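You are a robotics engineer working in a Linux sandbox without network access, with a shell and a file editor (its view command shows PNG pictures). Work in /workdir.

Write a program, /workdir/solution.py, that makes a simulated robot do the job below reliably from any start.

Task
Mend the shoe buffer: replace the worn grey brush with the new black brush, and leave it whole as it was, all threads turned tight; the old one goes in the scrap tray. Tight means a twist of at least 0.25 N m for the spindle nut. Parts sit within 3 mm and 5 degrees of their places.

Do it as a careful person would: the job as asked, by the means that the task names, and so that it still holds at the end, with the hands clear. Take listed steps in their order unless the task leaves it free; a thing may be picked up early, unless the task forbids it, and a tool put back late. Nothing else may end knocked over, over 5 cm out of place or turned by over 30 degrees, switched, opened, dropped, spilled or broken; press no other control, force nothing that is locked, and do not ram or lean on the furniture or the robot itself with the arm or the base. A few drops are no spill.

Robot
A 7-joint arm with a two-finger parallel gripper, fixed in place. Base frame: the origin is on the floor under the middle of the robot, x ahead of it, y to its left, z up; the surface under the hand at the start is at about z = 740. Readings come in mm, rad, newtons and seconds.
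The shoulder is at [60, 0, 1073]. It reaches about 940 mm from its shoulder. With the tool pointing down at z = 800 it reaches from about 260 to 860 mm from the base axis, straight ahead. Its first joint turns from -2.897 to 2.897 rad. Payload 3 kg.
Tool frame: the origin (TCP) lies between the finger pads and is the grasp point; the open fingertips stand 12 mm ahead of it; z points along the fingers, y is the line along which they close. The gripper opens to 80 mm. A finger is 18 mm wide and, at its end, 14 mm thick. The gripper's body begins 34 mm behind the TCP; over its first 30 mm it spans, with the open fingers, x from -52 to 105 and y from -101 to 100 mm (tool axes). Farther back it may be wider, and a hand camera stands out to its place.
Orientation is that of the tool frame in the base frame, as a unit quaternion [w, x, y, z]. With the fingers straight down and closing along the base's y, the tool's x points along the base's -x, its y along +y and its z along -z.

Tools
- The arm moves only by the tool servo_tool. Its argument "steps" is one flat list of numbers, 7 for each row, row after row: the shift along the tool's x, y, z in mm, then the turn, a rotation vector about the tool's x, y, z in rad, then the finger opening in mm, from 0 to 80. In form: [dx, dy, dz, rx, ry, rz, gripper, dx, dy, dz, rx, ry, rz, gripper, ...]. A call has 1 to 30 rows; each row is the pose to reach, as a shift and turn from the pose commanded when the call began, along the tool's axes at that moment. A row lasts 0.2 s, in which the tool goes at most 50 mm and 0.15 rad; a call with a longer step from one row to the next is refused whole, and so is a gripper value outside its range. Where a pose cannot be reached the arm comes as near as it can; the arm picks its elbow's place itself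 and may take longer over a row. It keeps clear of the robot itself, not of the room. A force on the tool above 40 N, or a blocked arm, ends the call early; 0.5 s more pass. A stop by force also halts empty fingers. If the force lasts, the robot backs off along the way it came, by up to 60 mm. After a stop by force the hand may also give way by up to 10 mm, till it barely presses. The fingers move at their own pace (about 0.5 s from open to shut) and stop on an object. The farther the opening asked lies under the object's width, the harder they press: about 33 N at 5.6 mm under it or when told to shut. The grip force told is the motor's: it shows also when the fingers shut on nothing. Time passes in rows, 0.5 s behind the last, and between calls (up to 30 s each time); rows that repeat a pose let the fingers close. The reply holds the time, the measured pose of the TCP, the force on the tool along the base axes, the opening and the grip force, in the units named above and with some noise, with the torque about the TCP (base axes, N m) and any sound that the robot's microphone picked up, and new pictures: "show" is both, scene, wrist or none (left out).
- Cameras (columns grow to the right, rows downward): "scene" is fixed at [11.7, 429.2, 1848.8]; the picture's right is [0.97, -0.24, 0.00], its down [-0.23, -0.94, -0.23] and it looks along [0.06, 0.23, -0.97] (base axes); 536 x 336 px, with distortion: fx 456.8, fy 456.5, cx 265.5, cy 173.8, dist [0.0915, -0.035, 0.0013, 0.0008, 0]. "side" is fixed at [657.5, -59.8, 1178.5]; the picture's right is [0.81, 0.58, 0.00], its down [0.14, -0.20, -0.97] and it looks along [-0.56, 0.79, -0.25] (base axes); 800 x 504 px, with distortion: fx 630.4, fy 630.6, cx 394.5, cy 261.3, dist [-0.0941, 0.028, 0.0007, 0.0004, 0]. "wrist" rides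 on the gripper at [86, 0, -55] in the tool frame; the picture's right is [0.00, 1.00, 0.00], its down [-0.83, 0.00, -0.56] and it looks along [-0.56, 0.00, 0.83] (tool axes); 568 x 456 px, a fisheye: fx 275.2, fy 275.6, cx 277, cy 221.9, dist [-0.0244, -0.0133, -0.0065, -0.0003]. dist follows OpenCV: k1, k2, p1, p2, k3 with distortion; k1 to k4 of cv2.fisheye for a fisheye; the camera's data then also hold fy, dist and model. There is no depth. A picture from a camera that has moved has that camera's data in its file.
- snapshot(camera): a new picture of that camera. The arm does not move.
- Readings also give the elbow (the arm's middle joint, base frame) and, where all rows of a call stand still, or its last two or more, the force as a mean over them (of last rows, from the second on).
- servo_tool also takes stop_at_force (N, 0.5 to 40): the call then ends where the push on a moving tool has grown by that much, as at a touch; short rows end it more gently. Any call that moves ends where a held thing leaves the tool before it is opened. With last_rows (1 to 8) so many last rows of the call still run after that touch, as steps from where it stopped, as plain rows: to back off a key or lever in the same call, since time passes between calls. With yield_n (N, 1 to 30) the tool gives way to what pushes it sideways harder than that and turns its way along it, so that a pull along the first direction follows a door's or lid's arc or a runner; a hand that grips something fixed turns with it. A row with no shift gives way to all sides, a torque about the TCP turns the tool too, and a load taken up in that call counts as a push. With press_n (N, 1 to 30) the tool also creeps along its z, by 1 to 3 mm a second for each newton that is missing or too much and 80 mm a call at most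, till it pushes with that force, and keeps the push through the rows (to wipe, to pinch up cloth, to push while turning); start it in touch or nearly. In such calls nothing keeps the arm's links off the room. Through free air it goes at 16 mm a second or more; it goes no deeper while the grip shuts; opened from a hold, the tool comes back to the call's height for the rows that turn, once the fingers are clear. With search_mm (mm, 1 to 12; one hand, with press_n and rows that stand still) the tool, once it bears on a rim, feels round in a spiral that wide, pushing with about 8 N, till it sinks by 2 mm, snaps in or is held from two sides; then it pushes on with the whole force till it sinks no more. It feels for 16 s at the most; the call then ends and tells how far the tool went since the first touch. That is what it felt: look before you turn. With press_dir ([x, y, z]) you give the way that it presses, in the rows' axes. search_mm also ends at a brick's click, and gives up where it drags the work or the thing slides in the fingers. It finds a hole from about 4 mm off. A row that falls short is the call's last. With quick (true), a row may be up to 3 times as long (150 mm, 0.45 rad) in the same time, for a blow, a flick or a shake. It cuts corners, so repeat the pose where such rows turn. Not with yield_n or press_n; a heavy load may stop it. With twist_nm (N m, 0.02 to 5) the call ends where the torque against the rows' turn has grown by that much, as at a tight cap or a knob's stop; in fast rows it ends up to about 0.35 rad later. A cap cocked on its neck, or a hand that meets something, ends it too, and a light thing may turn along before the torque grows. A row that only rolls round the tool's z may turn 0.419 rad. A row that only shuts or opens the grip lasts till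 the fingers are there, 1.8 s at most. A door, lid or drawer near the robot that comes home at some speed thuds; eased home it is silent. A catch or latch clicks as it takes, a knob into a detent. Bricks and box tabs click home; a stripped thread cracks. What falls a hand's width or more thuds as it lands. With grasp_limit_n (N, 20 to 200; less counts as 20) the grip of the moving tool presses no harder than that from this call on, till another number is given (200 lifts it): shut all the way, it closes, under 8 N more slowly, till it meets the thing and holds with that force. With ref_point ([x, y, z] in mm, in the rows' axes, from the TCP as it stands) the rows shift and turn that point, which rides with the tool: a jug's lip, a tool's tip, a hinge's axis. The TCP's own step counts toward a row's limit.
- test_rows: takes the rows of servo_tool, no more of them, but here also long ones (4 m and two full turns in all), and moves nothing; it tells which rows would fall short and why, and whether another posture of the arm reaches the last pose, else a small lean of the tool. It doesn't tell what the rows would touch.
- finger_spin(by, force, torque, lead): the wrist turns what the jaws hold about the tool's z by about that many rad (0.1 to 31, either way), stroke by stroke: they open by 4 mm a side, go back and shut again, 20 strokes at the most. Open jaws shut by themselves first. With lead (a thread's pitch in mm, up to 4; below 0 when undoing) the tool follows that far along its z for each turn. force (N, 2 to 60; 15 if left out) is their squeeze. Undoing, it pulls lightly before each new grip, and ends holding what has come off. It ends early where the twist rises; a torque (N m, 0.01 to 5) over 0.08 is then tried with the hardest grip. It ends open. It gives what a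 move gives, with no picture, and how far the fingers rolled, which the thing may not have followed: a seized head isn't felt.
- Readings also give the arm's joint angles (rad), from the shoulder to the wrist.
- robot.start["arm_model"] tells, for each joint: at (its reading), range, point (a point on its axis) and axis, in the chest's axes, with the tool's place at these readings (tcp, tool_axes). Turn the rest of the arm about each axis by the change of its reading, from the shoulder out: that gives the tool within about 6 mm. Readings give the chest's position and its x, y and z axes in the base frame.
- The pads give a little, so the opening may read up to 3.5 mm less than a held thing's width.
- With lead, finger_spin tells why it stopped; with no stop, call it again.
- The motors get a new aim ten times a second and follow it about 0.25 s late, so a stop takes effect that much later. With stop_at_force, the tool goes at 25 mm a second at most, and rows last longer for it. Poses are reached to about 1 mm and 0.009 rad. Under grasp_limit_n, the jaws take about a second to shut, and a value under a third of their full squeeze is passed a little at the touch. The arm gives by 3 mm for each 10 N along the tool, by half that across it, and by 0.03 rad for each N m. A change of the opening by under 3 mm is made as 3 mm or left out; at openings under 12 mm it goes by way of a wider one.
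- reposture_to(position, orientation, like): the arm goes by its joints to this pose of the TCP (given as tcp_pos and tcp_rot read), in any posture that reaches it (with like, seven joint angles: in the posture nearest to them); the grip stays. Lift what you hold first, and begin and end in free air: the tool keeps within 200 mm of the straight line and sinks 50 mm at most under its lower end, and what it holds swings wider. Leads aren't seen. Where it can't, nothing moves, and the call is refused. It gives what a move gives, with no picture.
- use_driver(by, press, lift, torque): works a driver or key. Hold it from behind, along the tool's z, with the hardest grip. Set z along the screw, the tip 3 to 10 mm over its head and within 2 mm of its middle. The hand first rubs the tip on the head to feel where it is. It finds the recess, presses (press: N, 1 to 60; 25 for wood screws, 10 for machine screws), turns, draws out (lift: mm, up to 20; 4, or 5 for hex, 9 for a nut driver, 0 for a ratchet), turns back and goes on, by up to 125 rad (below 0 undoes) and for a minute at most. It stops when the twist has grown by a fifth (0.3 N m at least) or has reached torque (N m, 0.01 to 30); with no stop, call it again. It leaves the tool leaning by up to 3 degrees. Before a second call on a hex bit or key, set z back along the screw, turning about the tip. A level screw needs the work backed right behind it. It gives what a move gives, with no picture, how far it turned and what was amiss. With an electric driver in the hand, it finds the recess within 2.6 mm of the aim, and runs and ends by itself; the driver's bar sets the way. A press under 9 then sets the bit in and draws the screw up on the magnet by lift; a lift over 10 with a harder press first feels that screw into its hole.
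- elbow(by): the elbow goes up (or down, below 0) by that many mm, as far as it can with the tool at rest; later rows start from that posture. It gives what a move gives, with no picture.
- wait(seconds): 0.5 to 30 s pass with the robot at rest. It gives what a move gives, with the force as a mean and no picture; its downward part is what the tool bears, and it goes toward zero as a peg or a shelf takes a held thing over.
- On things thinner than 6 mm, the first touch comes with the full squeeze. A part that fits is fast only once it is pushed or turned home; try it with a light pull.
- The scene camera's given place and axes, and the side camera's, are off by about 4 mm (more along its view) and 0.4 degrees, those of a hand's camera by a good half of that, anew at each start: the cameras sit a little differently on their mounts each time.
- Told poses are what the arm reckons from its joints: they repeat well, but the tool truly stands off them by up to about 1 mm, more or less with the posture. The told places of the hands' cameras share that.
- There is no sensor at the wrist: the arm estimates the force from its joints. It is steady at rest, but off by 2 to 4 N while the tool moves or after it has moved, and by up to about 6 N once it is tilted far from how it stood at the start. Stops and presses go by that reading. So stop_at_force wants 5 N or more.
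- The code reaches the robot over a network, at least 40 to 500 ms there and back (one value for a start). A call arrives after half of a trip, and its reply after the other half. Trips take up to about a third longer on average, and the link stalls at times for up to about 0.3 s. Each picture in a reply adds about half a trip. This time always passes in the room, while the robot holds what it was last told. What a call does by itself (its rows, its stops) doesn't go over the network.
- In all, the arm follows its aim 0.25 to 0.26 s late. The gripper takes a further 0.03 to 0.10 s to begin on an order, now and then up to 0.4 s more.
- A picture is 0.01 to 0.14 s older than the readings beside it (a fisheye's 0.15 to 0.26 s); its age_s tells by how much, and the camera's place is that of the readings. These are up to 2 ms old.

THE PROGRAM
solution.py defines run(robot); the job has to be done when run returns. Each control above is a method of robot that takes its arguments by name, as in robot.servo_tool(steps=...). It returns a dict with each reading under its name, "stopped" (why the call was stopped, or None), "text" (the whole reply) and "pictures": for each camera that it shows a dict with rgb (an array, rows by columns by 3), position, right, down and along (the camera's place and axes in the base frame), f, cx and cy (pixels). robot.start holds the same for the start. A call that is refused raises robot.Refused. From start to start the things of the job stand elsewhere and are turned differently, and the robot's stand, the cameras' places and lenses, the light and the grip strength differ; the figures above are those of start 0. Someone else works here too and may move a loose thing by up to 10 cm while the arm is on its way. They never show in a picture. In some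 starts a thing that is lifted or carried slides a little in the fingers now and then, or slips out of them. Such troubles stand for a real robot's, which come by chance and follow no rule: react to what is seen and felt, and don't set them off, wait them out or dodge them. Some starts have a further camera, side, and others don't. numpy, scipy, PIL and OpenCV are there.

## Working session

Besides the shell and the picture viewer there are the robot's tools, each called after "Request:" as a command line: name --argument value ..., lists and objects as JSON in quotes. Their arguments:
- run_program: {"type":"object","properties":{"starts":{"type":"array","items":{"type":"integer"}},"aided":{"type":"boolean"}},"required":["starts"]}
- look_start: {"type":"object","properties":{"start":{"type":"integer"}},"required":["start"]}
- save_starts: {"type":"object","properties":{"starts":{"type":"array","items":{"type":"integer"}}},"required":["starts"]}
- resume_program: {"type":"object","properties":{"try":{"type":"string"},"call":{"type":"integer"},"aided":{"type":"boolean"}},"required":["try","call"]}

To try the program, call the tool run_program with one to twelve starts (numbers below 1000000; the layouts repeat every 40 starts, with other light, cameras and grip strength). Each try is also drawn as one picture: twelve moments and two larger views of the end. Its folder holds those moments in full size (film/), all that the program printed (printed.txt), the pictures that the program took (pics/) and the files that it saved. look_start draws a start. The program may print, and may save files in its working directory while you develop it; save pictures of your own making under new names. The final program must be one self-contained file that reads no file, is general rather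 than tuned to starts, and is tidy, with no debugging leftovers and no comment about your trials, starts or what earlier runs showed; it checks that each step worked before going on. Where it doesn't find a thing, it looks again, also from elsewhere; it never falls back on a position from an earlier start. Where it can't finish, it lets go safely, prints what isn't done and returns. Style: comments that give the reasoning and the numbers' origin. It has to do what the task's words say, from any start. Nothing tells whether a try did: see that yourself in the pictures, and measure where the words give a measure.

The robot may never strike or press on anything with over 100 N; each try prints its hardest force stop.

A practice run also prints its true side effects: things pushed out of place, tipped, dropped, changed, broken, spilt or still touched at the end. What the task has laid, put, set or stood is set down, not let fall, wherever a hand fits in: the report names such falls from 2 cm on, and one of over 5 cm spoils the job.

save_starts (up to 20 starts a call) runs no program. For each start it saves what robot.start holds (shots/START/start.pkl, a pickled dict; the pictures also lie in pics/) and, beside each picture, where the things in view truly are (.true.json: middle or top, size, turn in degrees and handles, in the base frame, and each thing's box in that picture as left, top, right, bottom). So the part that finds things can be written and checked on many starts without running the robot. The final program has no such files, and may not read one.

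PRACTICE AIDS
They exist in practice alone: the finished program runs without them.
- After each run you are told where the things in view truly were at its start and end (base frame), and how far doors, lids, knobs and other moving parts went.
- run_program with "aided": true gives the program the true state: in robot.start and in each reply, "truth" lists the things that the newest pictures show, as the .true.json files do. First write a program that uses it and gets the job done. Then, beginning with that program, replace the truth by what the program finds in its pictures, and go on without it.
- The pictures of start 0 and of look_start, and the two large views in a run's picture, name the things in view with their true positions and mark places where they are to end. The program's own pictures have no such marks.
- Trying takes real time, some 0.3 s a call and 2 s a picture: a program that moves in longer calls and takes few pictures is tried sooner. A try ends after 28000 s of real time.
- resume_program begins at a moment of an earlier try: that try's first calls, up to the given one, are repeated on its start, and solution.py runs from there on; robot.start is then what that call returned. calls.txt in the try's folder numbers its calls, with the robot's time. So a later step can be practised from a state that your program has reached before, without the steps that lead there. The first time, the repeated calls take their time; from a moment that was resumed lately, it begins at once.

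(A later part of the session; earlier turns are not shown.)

```bash
cd /workdir; cat src/b_vision.py
```

```text
# ---------------------------------------------------------------- pictures

# Colours as ranges of log G, log R/G and log B/G, each less the table's in the same picture: that takes
# out exposure and colour cast. The brightness ranges are wide since the hand shades what it comes near.
COLOURS = {
    'table': ((-0.9, 0.45), (-0.07, 0.06), (-0.06, 0.07)),
    'yellow': ((-1.1, 0.5), (0.05, 0.6), (-3.0, -0.65)),
    'cream': ((-0.7, 0.5), (0.07, 0.3), (-0.5, -0.13)),
    'steel': ((-0.9, 0.5), (0.055, 0.25), (-0.25, 0.0)),
    'brown': ((-2.2, -0.4), (0.25, 1.0), (-0.6, -0.03)),
    'blue': ((-2.0, -0.2), (-1.5, -0.12), (0.22, 1.2)),
    'orange': ((-1.4, 0.1), (0.25, 0.75), (-1.0, -0.28)),
    'black': ((-3.0, -0.95), (-0.1, 0.35), (-0.3, 0.15)),
    'grey': ((-0.95, -0.05), (0.1, 0.35), (-0.35, -0.06)),
    'red': ((-2.2, -0.5), (0.5, 1.5), (-0.25, 0.2)),
    'green': ((-1.2, 0.3), (-1.5, -0.25), (-1.2, -0.28)),
}
COLOUR_BLUR = np.array([0.08, 0.015, 0.015])


def camera_pose(shot):
    pose = np.eye(4)
    pose[:3] = np.c_[shot['right'], shot['down'], shot['along'], shot['position']]
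    return pose


def sample(image, pixels):
    flat = pixels.reshape(-1, pixels.shape[-2], 2).astype(np.float32)
    values = cv2.remap(image, flat, None, cv2.INTER_LINEAR, borderMode=cv2.BORDER_CONSTANT)
    return values.reshape(pixels.shape[:-1] + image.shape[2:])


class Picture:
    def __init__(self, shot, mount=np.eye(4), tool=None, opening=80.0):
        """mount: how the camera truly sits in its told frame. tool: the hand's pose, for a wrist picture."""
        self.lens, self.tool, self.opening = shot, tool, opening
        self.pose = camera_pose(shot) @ mount
        self.rgb = cv2.GaussianBlur(shot['rgb'].astype(np.float32), (0, 0), 0.6)
        self.usable = np.ones(self.rgb.shape[:2], np.float32)
        if tool is not None:
            self._mask_hand()
        self.tint, self.likenesses = None, {}

    def remounted(self, change):
        other = copy(self)
        other.pose = self.pose @ change
        return other

    def _mask_hand(self):
        """Leaves out the fisheye's dark corners, the gripper's body and the fingers."""
        rows, columns = np.indices(self.usable.shape)
        self.usable[np.hypot(columns - self.lens['cx'], rows - self.lens['cy']) > 1.01 * self.lens['f']] = 0
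        body = self.project(apply(self.tool, grid([23], span(130, 10), [-33])))
        shapes = [np.r_[body, body[::-1] + (0, 500)]]
        for side in (-1, 1):
            for box in (grid((-10, 10), side * (self.opening / 2 + np.array([-0.5, 16])), (-10, 13)),
                        grid((-13, 13), side * (self.opening / 2 + np.array([5, 30])), (-36, -8))):
                shapes.append(cv2.convexHull(self.project(apply(self.tool, box)).astype(np.float32)))
        for shape in shapes:
            cv2.fillPoly(self.usable, [shape.round().astype(np.int32)], 0)

    def pixels(self, points):
        """Pixels of points that are given in the camera's frame."""
        k = self.lens['dist']
        x, y, z = np.moveaxis(points, -1, 0)
        if self.lens['model'] == 'fisheye':
            off = np.hypot(x, y) + 1e-9
            angle = np.arctan2(off, z)
            scale = angle * np.polyval([*k[3::-1], 1], np.minimum(angle, 1.3) ** 2) / off
            u, v = x * scale, y * scale
        else:
            x, y = x / np.maximum(z, 1), y / np.maximum(z, 1)
            r2 = np.minimum(x * x + y * y, 1)
            scale = np.polyval([k[4], k[1], k[0], 1], r2)
            u = x * scale + 2 * k[2] * x * y + k[3] * (r2 + 2 * x * x)
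            v = y * scale + k[2] * (r2 + 2 * y * y) + 2 * k[3] * x * y
        return np.stack([self.lens['f'] * u + self.lens['cx'], self.lens['fy'] * v + self.lens['cy']], -1)

    def project(self, points):
        return self.pixels(apply(inv(self.pose), points))

    def likeness(self, colour):
        """For each pixel, 0 to 1: how well it has that colour."""
        if self.tint is None:
            level = np.log(self.rgb + 8)
            tint = level - level[..., 1:2]
            tint[..., 1], tint[..., 0] = tint[..., 0], level[..., 1]
            # The table is the largest pale blue area: take the bluer half of the bright, pale pixels.
            pale = tint[(self.usable > 0) & (tint[..., 0] > 4.6) & (np.abs(tint[..., 1:]).max(-1) < 0.35)]
            blueness = pale[:, 2] - pale[:, 1]
            self.tint = tint - np.median(pale[blueness > np.percentile(blueness, 85) - 0.08], axis=0)
        if colour not in self.likenesses:
            low, high = np.array(COLOURS[colour]).T
            inside = np.minimum(self.tint - low, high - self.tint) / COLOUR_BLUR
            self.likenesses[colour] = np.clip(0.5 + inside / 4, 0, 1).prod(-1).astype(np.float32) * self.usable
        return self.likenesses[colour]

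    def normals(self, in_camera, points, along):
        """Pixels of outline points, and the unit vectors across the outline there."""
        at = self.pixels(apply(in_camera, points))
        step = self.pixels(apply(in_camera, points + along)) - at
        return at, step[..., ::-1] * (1, -1) / (norm(step, axis=-1, keepdims=True) + 1e-9)

    def contrast(self, at, across):
        """0 to 1: how clear a step in colour lies across these pixels. A step of 10 % counts half."""
        one, other = sample(self.rgb, at + across), sample(self.rgb, at - across)
        step = norm(one - other, axis=-1) / (norm(one + other, axis=-1) / 2 + 30)
        return step / (step + 0.1) * (sample(self.usable, at) > 0.99)

    def edges(self, in_camera, thing, reach):
        """Pairs the thing's outline with the nearest clear edges within reach (pixels)."""
        points, along = thing.outline(inv(in_camera)[:3, 3])
        at, across = self.normals(in_camera, points, along)
        offsets = span(reach + 1, 0.5)
        line = at[:, None] + offsets[:, None] * across[:, None]
        aside = across[:, None, ::-1] * (1, -1)
        profile = sum(sample(self.rgb, line + k * aside) for k in (-1, 0, 1))
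        slope = norm(profile[:, 2:] - profile[:, :-2], axis=-1)
        before, here, after = slope[:, :-2], slope[:, 1:-1], slope[:, 2:]
        merit = here * (here >= before) * (here > after) * np.exp(-(offsets[2:-2] / reach) ** 2)
        best = (np.arange(len(at)), merit.argmax(1))
        peak = 0.25 * (before - after)[best] / np.minimum((before - 2 * here + after)[best], -1e-6)
        found = at + (offsets[2:-2][best[1]] + np.clip(peak, -0.5, 0.5))[:, None] * across
        usable = sample(self.usable, at[None])[0] > 0.99
        weight = self.contrast(found[None], across[None])[0] * (merit[best] > 0)
        return points[usable], found[usable], across[usable], weight[usable]


def align(pictures, thing, views_of, spread, reaches=(4, 3, 2, 1.5, 1.5)):
    """Fits numbers so that the thing's outline lies on the pictures' edges.

    views_of(numbers) gives the thing's pose in each camera's frame; spread is how far each number is
    expected to be from zero. Returns the numbers and the share of the outline that lies on an edge.
    """
    spread = np.array(spread, float)
    numbers = np.zeros(len(spread))
    for reach in reaches:
        pairs = [picture.edges(pose, thing, reach) for picture, pose in zip(pictures, views_of(numbers))]
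        weight = np.concatenate([pair[3] for pair in pairs])

        def misses(values):
            return np.concatenate([((picture.pixels(apply(pose, points)) - found) * across).sum(1)
                                   for picture, pose, (points, found, across, _)
                                   in zip(pictures, views_of(values), pairs)])

        for _ in range(3):
            miss = misses(numbers)
            slopes = np.array([misses(numbers + step) - miss for step in np.diag(spread * 1e-3)]).T * 1e3
            trust = weight / (1 + (miss / (0.3 * reach)) ** 2)      # far pairs are likely other edges
            numbers -= spread * np.linalg.solve(slopes.T * trust @ slopes + np.eye(len(spread)),
                                                slopes.T * trust @ miss + numbers / spread)
    on_edge = (np.abs(misses(numbers)) < 1.0) & (weight > 0.3)
    return numbers, on_edge.sum() / max(len(on_edge), 40)


def merits(pictures, thing, poses, expected=0.0):
    """For poses so near each other that the same edges show: how well the outline lies on the pictures' edges.

    Points with less than the expected contrast count against a pose, so that more outline is no gain by itself.
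    """
    merit = 0
    for picture in pictures:
        in_camera = inv(picture.pose) @ poses
        outline = thing.outline(inv(in_camera[len(poses) // 2])[:3, 3])
        merit = merit + (picture.contrast(*picture.normals(in_camera, *outline)) - expected).sum(1)
    return merit


def best_pose(pictures, thing, poses):
    return poses[merits(pictures, thing, poses).argmax()]


def best_yaw(pictures, thing, pose, period=QUARTER):
    poses = pose @ frame(turn=np.outer(span(period / 2, 0.025), UP))
    merit = [merits(pictures, thing, near) for near in np.array_split(poses, len(poses) // 5)]
    return poses[np.concatenate(merit).argmax()]


def fit(pictures, thing, pose, spread):
    """Refines a pose; spread is for the shifts along and the turns about the thing's own axes."""
    top = frame((0, 0, thing.height))

    def moved(numbers):
        return pose @ top @ frame(numbers[:3], numbers[3:]) @ inv(top)

    numbers, share = align(pictures, thing, lambda numbers: [inv(p.pose) @ moved(numbers) for p in pictures], spread)
    return moved(numbers), share
```

```bash
cd /workdir; cat src/c_things.py
```

```text
# ---------------------------------------------------------------- the things
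# Sizes were measured in wrist pictures. A rim's size is that of the edge that shows, which lies
# a few tenths inside the part's rounded rim.

SQUARE_HOLE = (6.2, 6.2)    # on a square spindle of 12 mm: room for about 2 degrees either way
SQUARE_TOP = 153.0          # over the table: where the square ends and the threaded stud begins
STUD_TOP = 172.0
TRAY_FLOOR = 4.0
PITCH = 1.25                # the stud is M8
TILT = np.pi / 4
GRIPS = (22, 50)            # the grips are 31 to 45 wide and the disc's gives by 6; the bare spindle has 17 at most

BASE = (Solid((69.6, 54.7), 0, 5, 't'), Solid((47,), 5, 50), Solid((11,), 50, STUD_TOP))
WHOLE_BUFFER = Thing(
    'buffer',
    BASE[:2] + (Solid((50,), 62, 86), Solid((43.9,), 116.2, 133.4, 'tb'), Solid((18,), 134, 146),
                Solid((22.7,), 146, 156), Solid((18.3,), 156, 173.7, 't')),
    (('yellow', 6, 16, 170), ('cream', 29, 41, 132), ('red', 48, 62, 5)), hole=(4.35,))


def make_brush(name, colour):
    """The bristles are ragged, so only the wooden hub and its flange serve as edges."""
    return Thing(name, (Solid((50,), 0, 22), Solid((27.9,), 22, 23.8, 't'), Solid((17.8,), 24, 37.7, 't')),
                 (('orange', 10, 25, 29), (colour, 34, 45, 22)), SQUARE_HOLE,
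                 seat=62, ledge=24, tilt=TILT)


def make_stack():
    """The parts above the brush, from the top down.

    An upright hand meets the stud with its body before it reaches the spacer or the brush, so these
    two need a leaning hand.
    """
    return (Thing('spindle nut', (Solid((12,), 0, 4.2, 'b'), Solid((18.3,), 4.2, 17.7, 'tb')),
                  (('yellow', 6, 16, 11),), (4.35,), seat=156),
            Thing('clamp plate', (Solid((22.9,), 0.3, 9.5, 'tb'),), (('steel', 10, 20, 10),), SQUARE_HOLE,
                  seat=146, two_faced=True),
            Thing('polishing disc', (Solid((43.9,), 0.2, 17.4, 'tb'), Solid((17.8,), 18, 29.5, 'tb')),
                  (('brown', 0, 16, 26), ('cream', 27, 41, 16)), SQUARE_HOLE, seat=116, ledge=18, soft=35),
            Thing('spindle spacer', (Solid((15.8,), 0.2, 15.6, 'tb'),), (('blue', 8, 15, 11),), SQUARE_HOLE,
                  seat=100, tilt=TILT, two_faced=True))


def make_tray():
    return Thing('scrap tray', (Solid((67.5, 65), 0, 24, wall=3),), (('green', 55, 70, 18),), (65, 62.5))


# ---------------------------------------------------------------- finding them

def sightings(pictures, thing, centre, half, floor=TABLE, ground='table'):
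    """The three places within half of centre that best have the thing's colours: (score 0 to 1, xy).

    ground is the colour that must lie around it; that tells the parts from their pictures on the leaflet.
    """
    step = 3.0
    rings = thing.rings + (((ground, thing.radius + 8, thing.radius + 18, 0),) if ground else ())
    kernel = span(step * np.ceil(max(ring[2] for ring in rings) / step), step)
    radius = np.hypot(kernel[:, None], kernel)
    offsets = span(half + kernel[-1], step)
    cells = centre + grid(offsets, offsets).reshape(len(offsets), -1, 2)
    score = 1.0
    for picture, (colour, inner, outer, height) in product(pictures, rings):
        ring = ((radius >= inner) & (radius <= outer)).astype(np.float32)
        pixels = picture.project(np.dstack([cells, np.full(cells.shape[:2], floor + height)]))
        alike, seen = (cv2.filter2D(sample(layer, pixels), -1, ring / ring.sum())
                       for layer in (picture.likeness(colour), picture.usable))
        score = score * np.maximum(alike, 0) / np.maximum(seen, 0.6)
    score = score ** (1 / len(rings) / len(pictures)) * (np.abs(cells - centre).max(-1) <= half)
    found = []
    for _ in range(3):
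        peak = np.unravel_index(score.argmax(), score.shape)
        found.append((score[peak], cells[peak]))
        score[norm(cells - cells[peak], axis=-1) < 40] = 0
    return found


def coverage(picture, colour, pose, ring):
    """How much of a ring of a thing in that pose has the colour, from 0 to 1."""
    _, inner, outer, height = ring
    points = apply(pose, loop(((inner + outer) / 2,), height)[0])
    return sample(picture.likeness(colour), picture.project(points)).mean()


def shifted(pose, half, step):
    return frame(grid(span(half, step), span(half, step), [0])) @ pose


def locate(picture, thing, centre, half, floor=TABLE, ground='table'):
    """The pose of a thing that stands on the floor given, within half of centre, or None."""
    for score, xy in sightings([picture], thing, centre, half, floor, ground):
        if score < 0.45:
            break
        # Colours place it to about 10 mm; the outline does the rest.
        pose = standing(xy, floor)
        for reach, step in ((0, 1), (12, 1.5), (3, 0.75)):
            pose = best_yaw([picture], thing, best_pose([picture], thing, shifted(pose, reach, step)), np.pi)
        pose, share = fit([picture], thing, pose, (2, 2, 0.5, 0.003, 0.003, 0.1))
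        # Glare or shade can hide a third of the outline. Right where the thing is expected, less is proof enough.
        if share > (0.5 if norm(pose[:2, 3] - centre) < 6 else 0.7):
            return pose
    return None


def locate_on_spindle(picture, thing, spindle, height=None):
    """The pose of a part that is on the spindle, or None.

    Unless its height over the table is given, all from its seat up are tried. That needs the slanting
    view of an upright hand; a leaning hand looks straight down and can't tell heights apart.
    """
    rims = replace(thing, hole=())      # the spindle hides the hole
    heights = np.arange(thing.seat - 2, STUD_TOP + 2, 0.75) if height is None else [height]
    pose = best_pose([picture], rims, np.concatenate([shifted(frame(z * UP) @ spindle, 1, 1) for z in heights]))
    pose, share = fit([picture], rims, pose, (0.3, 0.3, 1 if height is None else 0.1, 0.002, 0.002, 0.001))
    colour = min(coverage(picture, ring[0], pose, ring) for ring in thing.rings)
    return pose if share > 0.45 and colour > 0.2 else None


def tumbled(pictures, thing, centre):
    """The five likeliest poses of a part that lies near centre in any way and at any height."""
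    colour, _, size, height = thing.rings[0]
    # The middle of its first colour is where the lines of sight to that colour, well blurred, cross.
    cells = grid(centre[0] + span(60, 2), centre[1] + span(60, 2), TABLE + np.arange(4, 200, 2)).reshape(61, -1, 3)
    alike = np.prod([sample(cv2.GaussianBlur(picture.likeness(colour), (0, 0), size), picture.project(cells))
                     for picture in pictures], axis=0)
    near = frame(cells.reshape(-1, 3)[alike.argmax()] + grid(span(4.5, 1.5), span(4.5, 1.5), span(8, 2)))
    # Its axis is tried in directions 15 degrees apart; only the nut is of use with it pointing down.
    guesses = []
    for lean in ROUND[:7 if thing.ledge or thing.two_faced else 13]:
        for toward in np.linspace(0, 2 * np.pi, 1 + int(23 * np.sin(lean)), endpoint=False):
            poses = near @ frame(turn=lean * np.r_[heading(toward), 0]) @ frame(-height * UP)
            merit = merits(pictures, thing, poses, expected=0.4)
            guesses.append((merit.max(), poses[merit.argmax()]))
    return [pose for _, pose in sorted(guesses, key=lambda guess: -guess[0])[:5]]


def locate_astray(pictures, thing, centre, spindle):
    """The pose of a part that has fallen near centre, from two pictures of that place; or None."""
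    rims = replace(thing, hole=())
    guesses = [locate(pictures[0], thing, centre, 60), *tumbled(pictures, rims, centre)]
    if norm(centre - spindle[:2, 3]) < 60:
        guesses.append(locate_on_spindle(pictures[0], thing, spindle))
    fits = [fit(pictures, rims, pose, (2, 2, 2, 0.05, 0.05, 0.001)) for pose in guesses if pose is not None]
    ring = thing.rings[0]

    def possible(pose):
        # Away from the buffer, the highest thing to lie on is a brush's hub.
        supported = thing.lowest(pose) < TABLE + 45 or norm((pose - spindle)[:2, 3]) < 60
        coloured = all(coverage(picture, ring[0], pose, ring) > 0.2 for picture in pictures)
        return supported and coloured and thing.lowest(pose) > TABLE - 4

    def merit(pose):
        # An upturned nut also fits as an upright one that is sunk into the table.
        return merits(pictures, rims, pose[None], expected=0.4)[0] - 3 * max(TABLE - thing.lowest(pose), 0)

    poses = [pose for pose, share in fits if share > 0.62 and possible(pose)]
    return best_yaw(pictures, thing, max(poses, key=merit)) if poses else None


def locate_held(picture, thing, expected):
    """The pose of the part in the fingers, or None.

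    The pads keep it between them, so it can only have slid along them, swung about the line between
    them, or rolled about its own axis.
    """
    tool = picture.tool
    if picture.opening < thing.soft:
        # A squashed part looks like a whole one seen through a lens that is stretched between the fingers.
        stretch = tool @ np.diag([1, thing.soft / picture.opening, 1, 1]) @ inv(tool)
        picture = picture.remounted(inv(picture.pose) @ stretch @ picture.pose)
    fits = []
    for shift, swing, lean in ((3, 0.0, 0.002), (12, 0.45, 0.03)):
        slides = grid(span(shift, 1), span(2, 1), span(shift, 1), [0], span(swing, 0.075), [0])
        slides = slides[(slides[:, 1] == 0) | (swing == 0)]
        pose = best_pose([picture], thing, tool @ frame(slides[:, :3], slides[:, 3:]) @ inv(tool) @ expected)
        fits.append(fit([picture], thing, best_yaw([picture], thing, pose), (2, 2, 1, lean, lean, 0.1)))
    # The wide search has more ways to match by chance, so it must be clearly better.
    pose, share = fits[1] if fits[1][1] > fits[0][1] + 0.08 else fits[0]
    return pose if share > 0.5 else None


def in_tray(tray, brush):
    """Whether a brush in that pose lies flat in a tray in that pose, which leaves it 12 to 15 mm each way."""
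    return lean_of(brush) < 0.08 and np.abs((inv(tray) @ brush)[:3, 3]).max() < 20


def locate_leaflet(pictures, buffer):
    """The leaflet that stands behind the buffer, as a box whose top is its face (414 x 302 mm, 60 degrees steep)."""
    face = frame(turn=(np.radians(60), 0, 0)) @ frame((0, 151, 0))
    # Its lower part is not table; the bands before its foot and beside its lower edges are.
    across, up = np.linspace(-197, 197, 12), np.linspace(-141, -40, 4)
    inside = np.r_[grid(across, (-141, -100), [0]), grid((-197, 197), up, [0])]
    outside = np.r_[grid(across, (-161, -175), [0]), grid((-217, 217), up, [0])]
    pose = buffer @ frame((0, 180, 0))
    for x, y, yaw in ((span(400, 20), span(120, 10), span(0.6, 0.075)),
                      (span(20, 4), span(12, 3), span(0.075, 0.015))):
        steps = grid(x, y, [0], [0], [0], yaw)
        poses = pose @ frame(steps[:, :3], steps[:, 3:])
        merit = 0
        for picture in pictures:
            table = picture.likeness('table')
            one, other = (picture.project(apply(poses @ face, points)) for points in (inside, outside))
            merit = merit + (sample(picture.usable - table, one) * sample(table, other)).mean(1)
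        pose = poses[merit.argmax()]
    # 8 mm more all round allow for the error of this fit.
    return Thing('leaflet', (Solid((215, 159), -150, 8),), pose=pose @ face)


def bare_spots(pictures, centre):
    """Places round the centre where some picture shows nothing but table within 75 mm."""
    spots = centre + grid(span(480, 30), span(480, 30))
    patch = np.concatenate([loop((radius,), TABLE)[0][::4] for radius in (25, 50, 75)])
    points = patch + np.c_[spots, np.zeros(len(spots))][:, None]
    bare = np.max([sample(picture.likeness('table'), picture.project(points)) for picture in pictures], axis=0)
    return spots[bare.min(1) > 0.5]


def calibrate(pictures, buffer):
    """Fits the buffer's pose and the wrist camera's true mount to pictures taken round the buffer.

    The told mount is off by up to 6 mm, and the holes leave a tenth of that. As the hand turns over the
    spindle, an error of the mount goes round with it and one of the buffer's place does not.
    Returns both poses and the share of the outline that then lies on edges.
    """
    # A first guess: where the round parts seem to be in each picture alone, split into the two errors.
    stack = Thing('stack', WHOLE_BUFFER.solids[1:], hole=WHOLE_BUFFER.hole)
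    cube = frame(grid(span(12, 1.5), span(12, 1.5), span(9, 1.5))) @ buffer
    seeming = np.concatenate([(best_pose([picture], stack, cube) - buffer)[:3, 3] for picture in pictures])
    effect = np.concatenate([np.c_[np.eye(3, 2), -picture.pose[:3, :3]] for picture in pictures])
    errors = least_squares(lambda errors: effect @ errors - seeming, np.zeros(5), loss='soft_l1').x
    buffer, mount = frame((*errors[:2], 0)) @ buffer, frame(errors[2:])
    for reaches in ((5, 4, 3, 2), (3, 2, 1.5, 1.5)):
        views = [picture.remounted(mount) for picture in pictures]
        buffer = best_yaw(views, WHOLE_BUFFER, buffer, np.pi)

        def views_of(numbers):
            return [inv(view.pose @ frame(numbers[4:7], numbers[7:])) @ buffer @ frame(numbers[:3], numbers[3] * UP)
                    for view in views]

        found, share = align(views, WHOLE_BUFFER, views_of, (3, 3, 1, 0.03, 3, 3, 3, 0.006, 0.006, 0.006), reaches)
        buffer, mount = buffer @ frame(found[:3], found[3] * UP), mount @ frame(found[4:7], found[7:])
    return buffer, mount, share
```

```bash
cd /workdir; cat src/d_arm.py
```

```text
# ---------------------------------------------------------------- planning the arm's way

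SHOULDER = np.array([60.0, 0.0])
ROBOT = (Thing('shoulder', (Solid((110,), 0, 400),), pose=standing(SHOULDER, TABLE)),
         Thing('camera mast', (Solid((35,), 0, 1100),), pose=standing((-160, 170), TABLE)))
OPEN = 70.0                 # the fingers then pass the widest grip with 12 mm to spare on each side
TRAVEL = TABLE + 205        # grasp point of an empty hand: its fingertips pass 15 mm over the nut
CARRY = TABLE + STUD_TOP + 20   # foot of a carried part
TILTS = (-0.35, 0, TILT / 2, TILT)  # at the table: beyond these the camera or the motor box comes too near it

# Balls (x, y, z, radius in the tool frame) that cover the hand. The fingers feel their way and need no margin.
FINGERS = grid((-6, 6), (-OPEN / 2 - 7, OPEN / 2 + 7), (9, -8), [1])
BODY = np.r_[grid([0], (-OPEN / 2 - 14, OPEN / 2 + 14), [-22], [13]),       # the fingers' roots
             grid((-11, 11), span(91, 26), (-44, -85), [11]),               # their housing
             grid([-42], (-15, 15), (-54, -66), [11]),                      # the motor box
             [[90, 0, -65, 24], [55, 0, -80, 12], [0, -55, -120, 33]],      # the camera, its arm, the plug
             grid([0], [0], (-130, -170, -207), [52])]                      # the wrist


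def bearing(xy):
    """The direction from the shoulder to a place."""
    return np.arctan2(xy[1] - SHOULDER[1], xy[0] - SHOULDER[0])


def hand_pose(xy, z, azimuth, tilt=0.0):
    """The hand with its camera toward azimuth and its fingers leaning that way by tilt."""
    return standing(xy, z, azimuth) @ frame(turn=(0, -tilt, 0)) @ frame(turn=(np.pi, 0, 0))


def home_pose(direction, z=TABLE + 360):
    """The upright hand at an easy reach in that direction, and about the joint angles that go with it."""
    direction = float(np.clip(direction, -1.8, 1.8))        # farther round, the arm comes near the mast
    return hand_pose(SHOULDER + 480 * heading(direction), z, direction + np.pi), [direction, -0.2, 0, 2.2, 0, 1.1, 0]


def azimuth_of(hand):
    return np.arctan2(hand[..., 0, 1], -hand[..., 1, 1])


def tilt_of(hand):
    return np.arctan2(hand[2, 0], -hand[2, 2])


def grip_pose(part, azimuth, tilt):
    """The hand about the part, with the pads' lowest corner 2 mm over its ledge or over what it lies on."""
    middle = part.middle(part.pose)
    hand = hand_pose(middle, middle[2], azimuth, tilt) @ frame((0, 0, -3.5))
    normal, level = UP, part.lowest(part.pose)
    if part.ledge:
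        normal, level = part.pose[:3, 2], part.pose[:3, 2] @ part.pose[:3, 3] + part.ledge
    corners = apply(hand, grid((-9, 9), [0], [12]))     # the pads reach 12 mm ahead and 9 mm to each side
    return frame(normal * max(level + 2 - (corners @ normal).min(), 0)) @ hand


def righting_tilt(axis):
    """The hand's tilt at which a held part stands upright; axis is the part's, in the tool frame."""
    return np.arctan2(axis[0], -axis[2])


def resting_pose(part, grip):
    """The held part on a floor at the origin, as upright as it gets before the hand's body meets that floor."""
    for tilt in np.linspace(righting_tilt(grip[:3, 2]), 0, 90):
        hand = hand_pose((0, 0), 0, 0, tilt)
        pose = hand @ grip
        if (apply(hand, BODY[:, :3])[:, 2] - BODY[:, 3]).min() > part.lowest(pose) + 5:
            break
    return frame(-np.r_[pose[:2, 3], part.lowest(pose)]) @ pose


def blend(start, end, share, long_way=False):
    """The hand part of the way from start to end: it turns about the vertical and leans evenly."""
    turn = wrap(azimuth_of(end) - azimuth_of(start))
    if long_way:
        turn = turn - np.copysign(2 * np.pi, turn)
    turn = turn[..., None] * UP
    lean = turn_of(frame(turn=-turn) @ end @ inv(start))
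    pose = frame(turn=share * turn) @ frame(turn=share * lean) @ start
    pose[..., :3, 3] = (1 - share) * start[..., :3, 3] + share * end[..., :3, 3]
    return pose


def ways(start, goal, height):
    """Two routes that go up to the height, across and down to the goal, turning one way or the other."""
    up, over = (at_height(pose, max(pose[2, 3], height)) for pose in (start, goal))
    return [[up, blend(up, over, 0.5, long_way), over, goal] for long_way in (False, True)]


def steps_between(start, end, shift, turn):
    """Poses from start to end that are no farther apart than shift and turn."""
    count = np.maximum(norm(end[..., :3, 3] - start[..., :3, 3], axis=-1) / shift,
                       norm(turn_of(inv(start) @ end), axis=-1) / turn * 1.1)
    count = max(1, int(np.ceil(count.max())))
    return [blend(start, end, (k + 1) / count) for k in range(count)]


class Arm:
    """Foresees the postures in which the arm follows a path. The robot takes the least joint motion."""

    def __init__(self, start):
        model, chest = start['arm_model'], np.array(start['chest position'])
        self.rest = np.array(model['at'])
        self.low, self.high = np.array(model['range'], float).T
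        self.low[3] = 0.5       # the elbow's offset makes the arm longest here; straighter it gains nothing
        self.points = model['point'] + chest
        self.axes = model['axis'] / norm(model['axis'], axis=1, keepdims=True)
        self.tool = frame(model['tcp'] + chest)
        self.tool[:3, :3] = np.transpose(model['tool_axes'])

    def links(self, joints):
        """For a stack of postures: the tool's pose, and a point on and the direction of each joint's axis."""
        pose = np.tile(np.eye(4), (len(joints), 1, 1))
        points, axes = [], []
        for point, axis, turn in zip(self.points, self.axes, (joints - self.rest).T):
            points.append(apply(pose, point[None])[:, 0])
            axes.append(pose[:, :3, :3] @ axis)
            pose = pose @ frame(point, np.outer(turn, axis)) @ frame(-point)
        return pose @ self.tool, np.stack(points, 1), np.stack(axes, 1)

    def reach(self, joints, goal):
        """Postures near those given that put the tool at the goals, and whether they do."""
        for _ in range(4):
            tool, points, axes = self.links(joints)
            # 300 mm count as 1 rad.
            miss = np.c_[(goal - tool)[:, :3, 3] / 300, turn_of(goal @ inv(tool))]
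            effect = np.dstack([np.cross(axes, tool[:, None, :3, 3] - points) / 300, axes])
            step = effect @ np.linalg.solve(effect.swapaxes(1, 2) @ effect + 1e-3 * np.eye(6), miss[..., None])
            joints = np.clip(joints + np.clip(step[..., 0], -0.4, 0.4), self.low, self.high)
        return joints, norm(miss, axis=1) < 0.01

    def slack(self, joints):
        """How far postures are from a limit. Near zero the sixth joint lines up its neighbours, which then spin."""
        return np.c_[joints - self.low, self.high - joints, 0.15 + np.abs(joints[:, 5])].min(1)

    def balls(self, joints):
        """Middles and radii of balls that cover the forearm from the elbow to the wrist."""
        _, points, axes = self.links(joints)
        elbow, wrist = points[:, 3], points[:, 5]
        middles = [elbow + share * (wrist - elbow) for share in (0, 0.25, 0.5, 0.75, 1)]
        middles += [wrist + side * 80 * axes[:, 5] for side in (-1, 1)]
        return np.stack(middles, 1), np.array([90, 90, 80, 80, 60, 50, 50])

    def costs(self, joints, routes, hand, obstacles):
        """What each route (a list of tool poses, all as long) costs; infinite where it cannot be gone.

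        hand: its balls. Right over the spindle the grips are clear of the stack by their design, but by
        less than the balls can show.
        """
        routes = np.array(routes)
        alive = np.arange(len(routes))
        joints = np.tile(joints, (len(routes), 1))
        motion, slack, room = np.zeros(len(routes)), np.ones(len(routes)), np.full(len(routes), 30.0)
        for leg in range(routes.shape[1] - 1):
            for tool in steps_between(routes[:, leg], routes[:, leg + 1], 60, 0.3):
                tool, before = tool[alive], joints[alive]
                after, reached = self.reach(before, tool)
                joints[alive] = after
                motion[alive] += norm(after - before, axis=1)
                # A route may begin at a joint's limit, as long as it leads away from it.
                free = np.where(self.slack(after) < self.slack(before) - 0.005, self.slack(after), 1)
                slack[alive] = np.minimum(slack[alive], free)
                middles, radii = self.balls(after)
                gap = (middles[..., 2] - radii).min(1) - TABLE
                middles = np.concatenate([middles, apply(tool, hand[:, :3])], 1)
                radii = np.r_[radii, hand[:, 3]]
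                for thing in obstacles:
                    beside = norm(tool[:, :2, 3] - thing.xy, axis=1) > 8
                    gap = np.minimum(gap, np.where(beside, (thing.distance(middles) - radii).min(1), np.inf))
                room[alive] = np.minimum(room[alive], gap)
                alive = alive[reached & (free > 0.05) & (gap > 4)]
                if not len(alive):
                    return np.full(len(routes), np.inf)
        slack = np.minimum(slack, self.slack(joints))
        cost = np.full(len(routes), np.inf)
        cost[alive] = (0.1 * motion + 6 * np.maximum(0.5 - slack, 0) + 3 * (1 - room / 30) ** 2)[alive]
        return cost


# ---------------------------------------------------------------- moving the hand

class Hand:
    """The robot's controls, in poses of the base frame."""

    def __init__(self, robot):
        self.robot = robot
        self.mount = np.eye(4)      # the wrist camera's true pose in its told frame
        self.opening = OPEN
        self.held = None            # the part in the fingers
        self.note(robot.start)

    def call(self, control, **arguments):
        """Works one of the robot's controls and returns why it was stopped."""
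        try:
            return self.note(getattr(self.robot, control)(**arguments))
        except self.robot.Refused as refusal:
            raise Setback(f'{control} was refused: {refusal}') from refusal

    def note(self, reply):
        """Takes over a reply's readings and returns why the call was stopped."""
        w, x, y, z = reply['tcp_rot']
        self.pose = frame(reply['tcp_pos'], Rotation.from_quat([x, y, z, w]).as_rotvec())
        self.joints = np.array(reply['joint angles'])
        self.width = reply['gripper_width']
        self.reply = reply
        if self.held and self.width < GRIPS[0]:
            part, self.held = self.held, None
            part.pose, part.place = standing(self.pose[:2, 3], TABLE), 'lost'
            raise Setback(f'the {part.name} has left the fingers')
        return reply['stopped']

    def rows(self, poses):
        steps = inv(self.pose) @ np.array(poses)
        return np.c_[steps[:, :3, 3], turn_of(steps), np.full(len(steps), self.opening)].ravel().tolist()

    def follow(self, poses, **options):
        """Runs through poses that are a row apart. Returns why it was stopped, or None."""
        while poses:
            # The rows of a call give their turn from its start, which must stay under half a turn.
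            turned = norm(turn_of(inv(self.pose) @ np.array(poses[:29])), axis=1) > 2.8
            count = turned.argmax() if turned.any() else len(turned)
            rows, poses = self.rows(poses[:count] + [poses[count - 1]]), poses[count:]
            stopped = self.call('servo_tool', steps=rows, **options)
            if 'out of reach' in self.reply['text']:
                raise Setback('the arm fell short of a pose')
            if stopped:
                return stopped
        return None

    def travel(self, *poses, step=35):
        """Goes through free air by way of these poses."""
        rows, last = [], self.pose
        for pose in poses:
            if np.abs(pose - last).max() > 1e-3:
                rows += steps_between(last, pose, step, 0.13)
            last = pose
        stopped = self.follow(rows)
        if stopped:
            raise Setback(stopped)

    def settle(self, pose, within):
        """A move ends up to 1 mm off its aim, by chance; it is repeated till it ends within that many mm."""
        for _ in range(5):
            miss = inv(pose) @ self.pose
            if norm((self.pose - pose)[:3, 3] * (1, 1, 0.5)) < within and norm(turn_of(miss)) < 0.015 * within:
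                break
            self.travel(pose, step=15)

    def feel(self, pose, step, force):
        """Goes to the pose by step a row, unless it meets that force first. Returns whether it did."""
        return bool(self.follow(steps_between(self.pose, pose, step, 0.03), stop_at_force=force))

    def stand(self, rows=1, **options):
        self.call('servo_tool', steps=self.rows([self.pose] * rows), **options)

    def press_down(self, force, **options):
        self.stand(3, press_n=force, press_dir=(-self.pose[2, :3]).tolist(), **options)

    def open(self):
        self.held, self.opening = None, OPEN
        self.stand(3)

    def shut(self):
        self.opening = 0.0
        self.stand(4)

    def spin(self, **arguments):
        stopped = self.call('finger_spin', **arguments)
        self.opening = min(self.width, OPEN)
        return stopped or ''

    def look(self):
        """A wrist picture, taken after a row at rest since the picture is a quarter second old."""
        self.stand(show='wrist')
        return Picture(self.reply['pictures']['wrist'], self.mount, self.pose, self.width)

    def look_from_above(self):
        return Picture(self.robot.snapshot(camera='scene')['pictures']['scene'])

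    def reposture(self, pose, like):
        x, y, z, w = Rotation.from_matrix(pose[:3, :3]).as_quat().tolist()
        self.call('reposture_to', position=pose[:3, 3].tolist(), orientation=[w, x, y, z], like=like)
```

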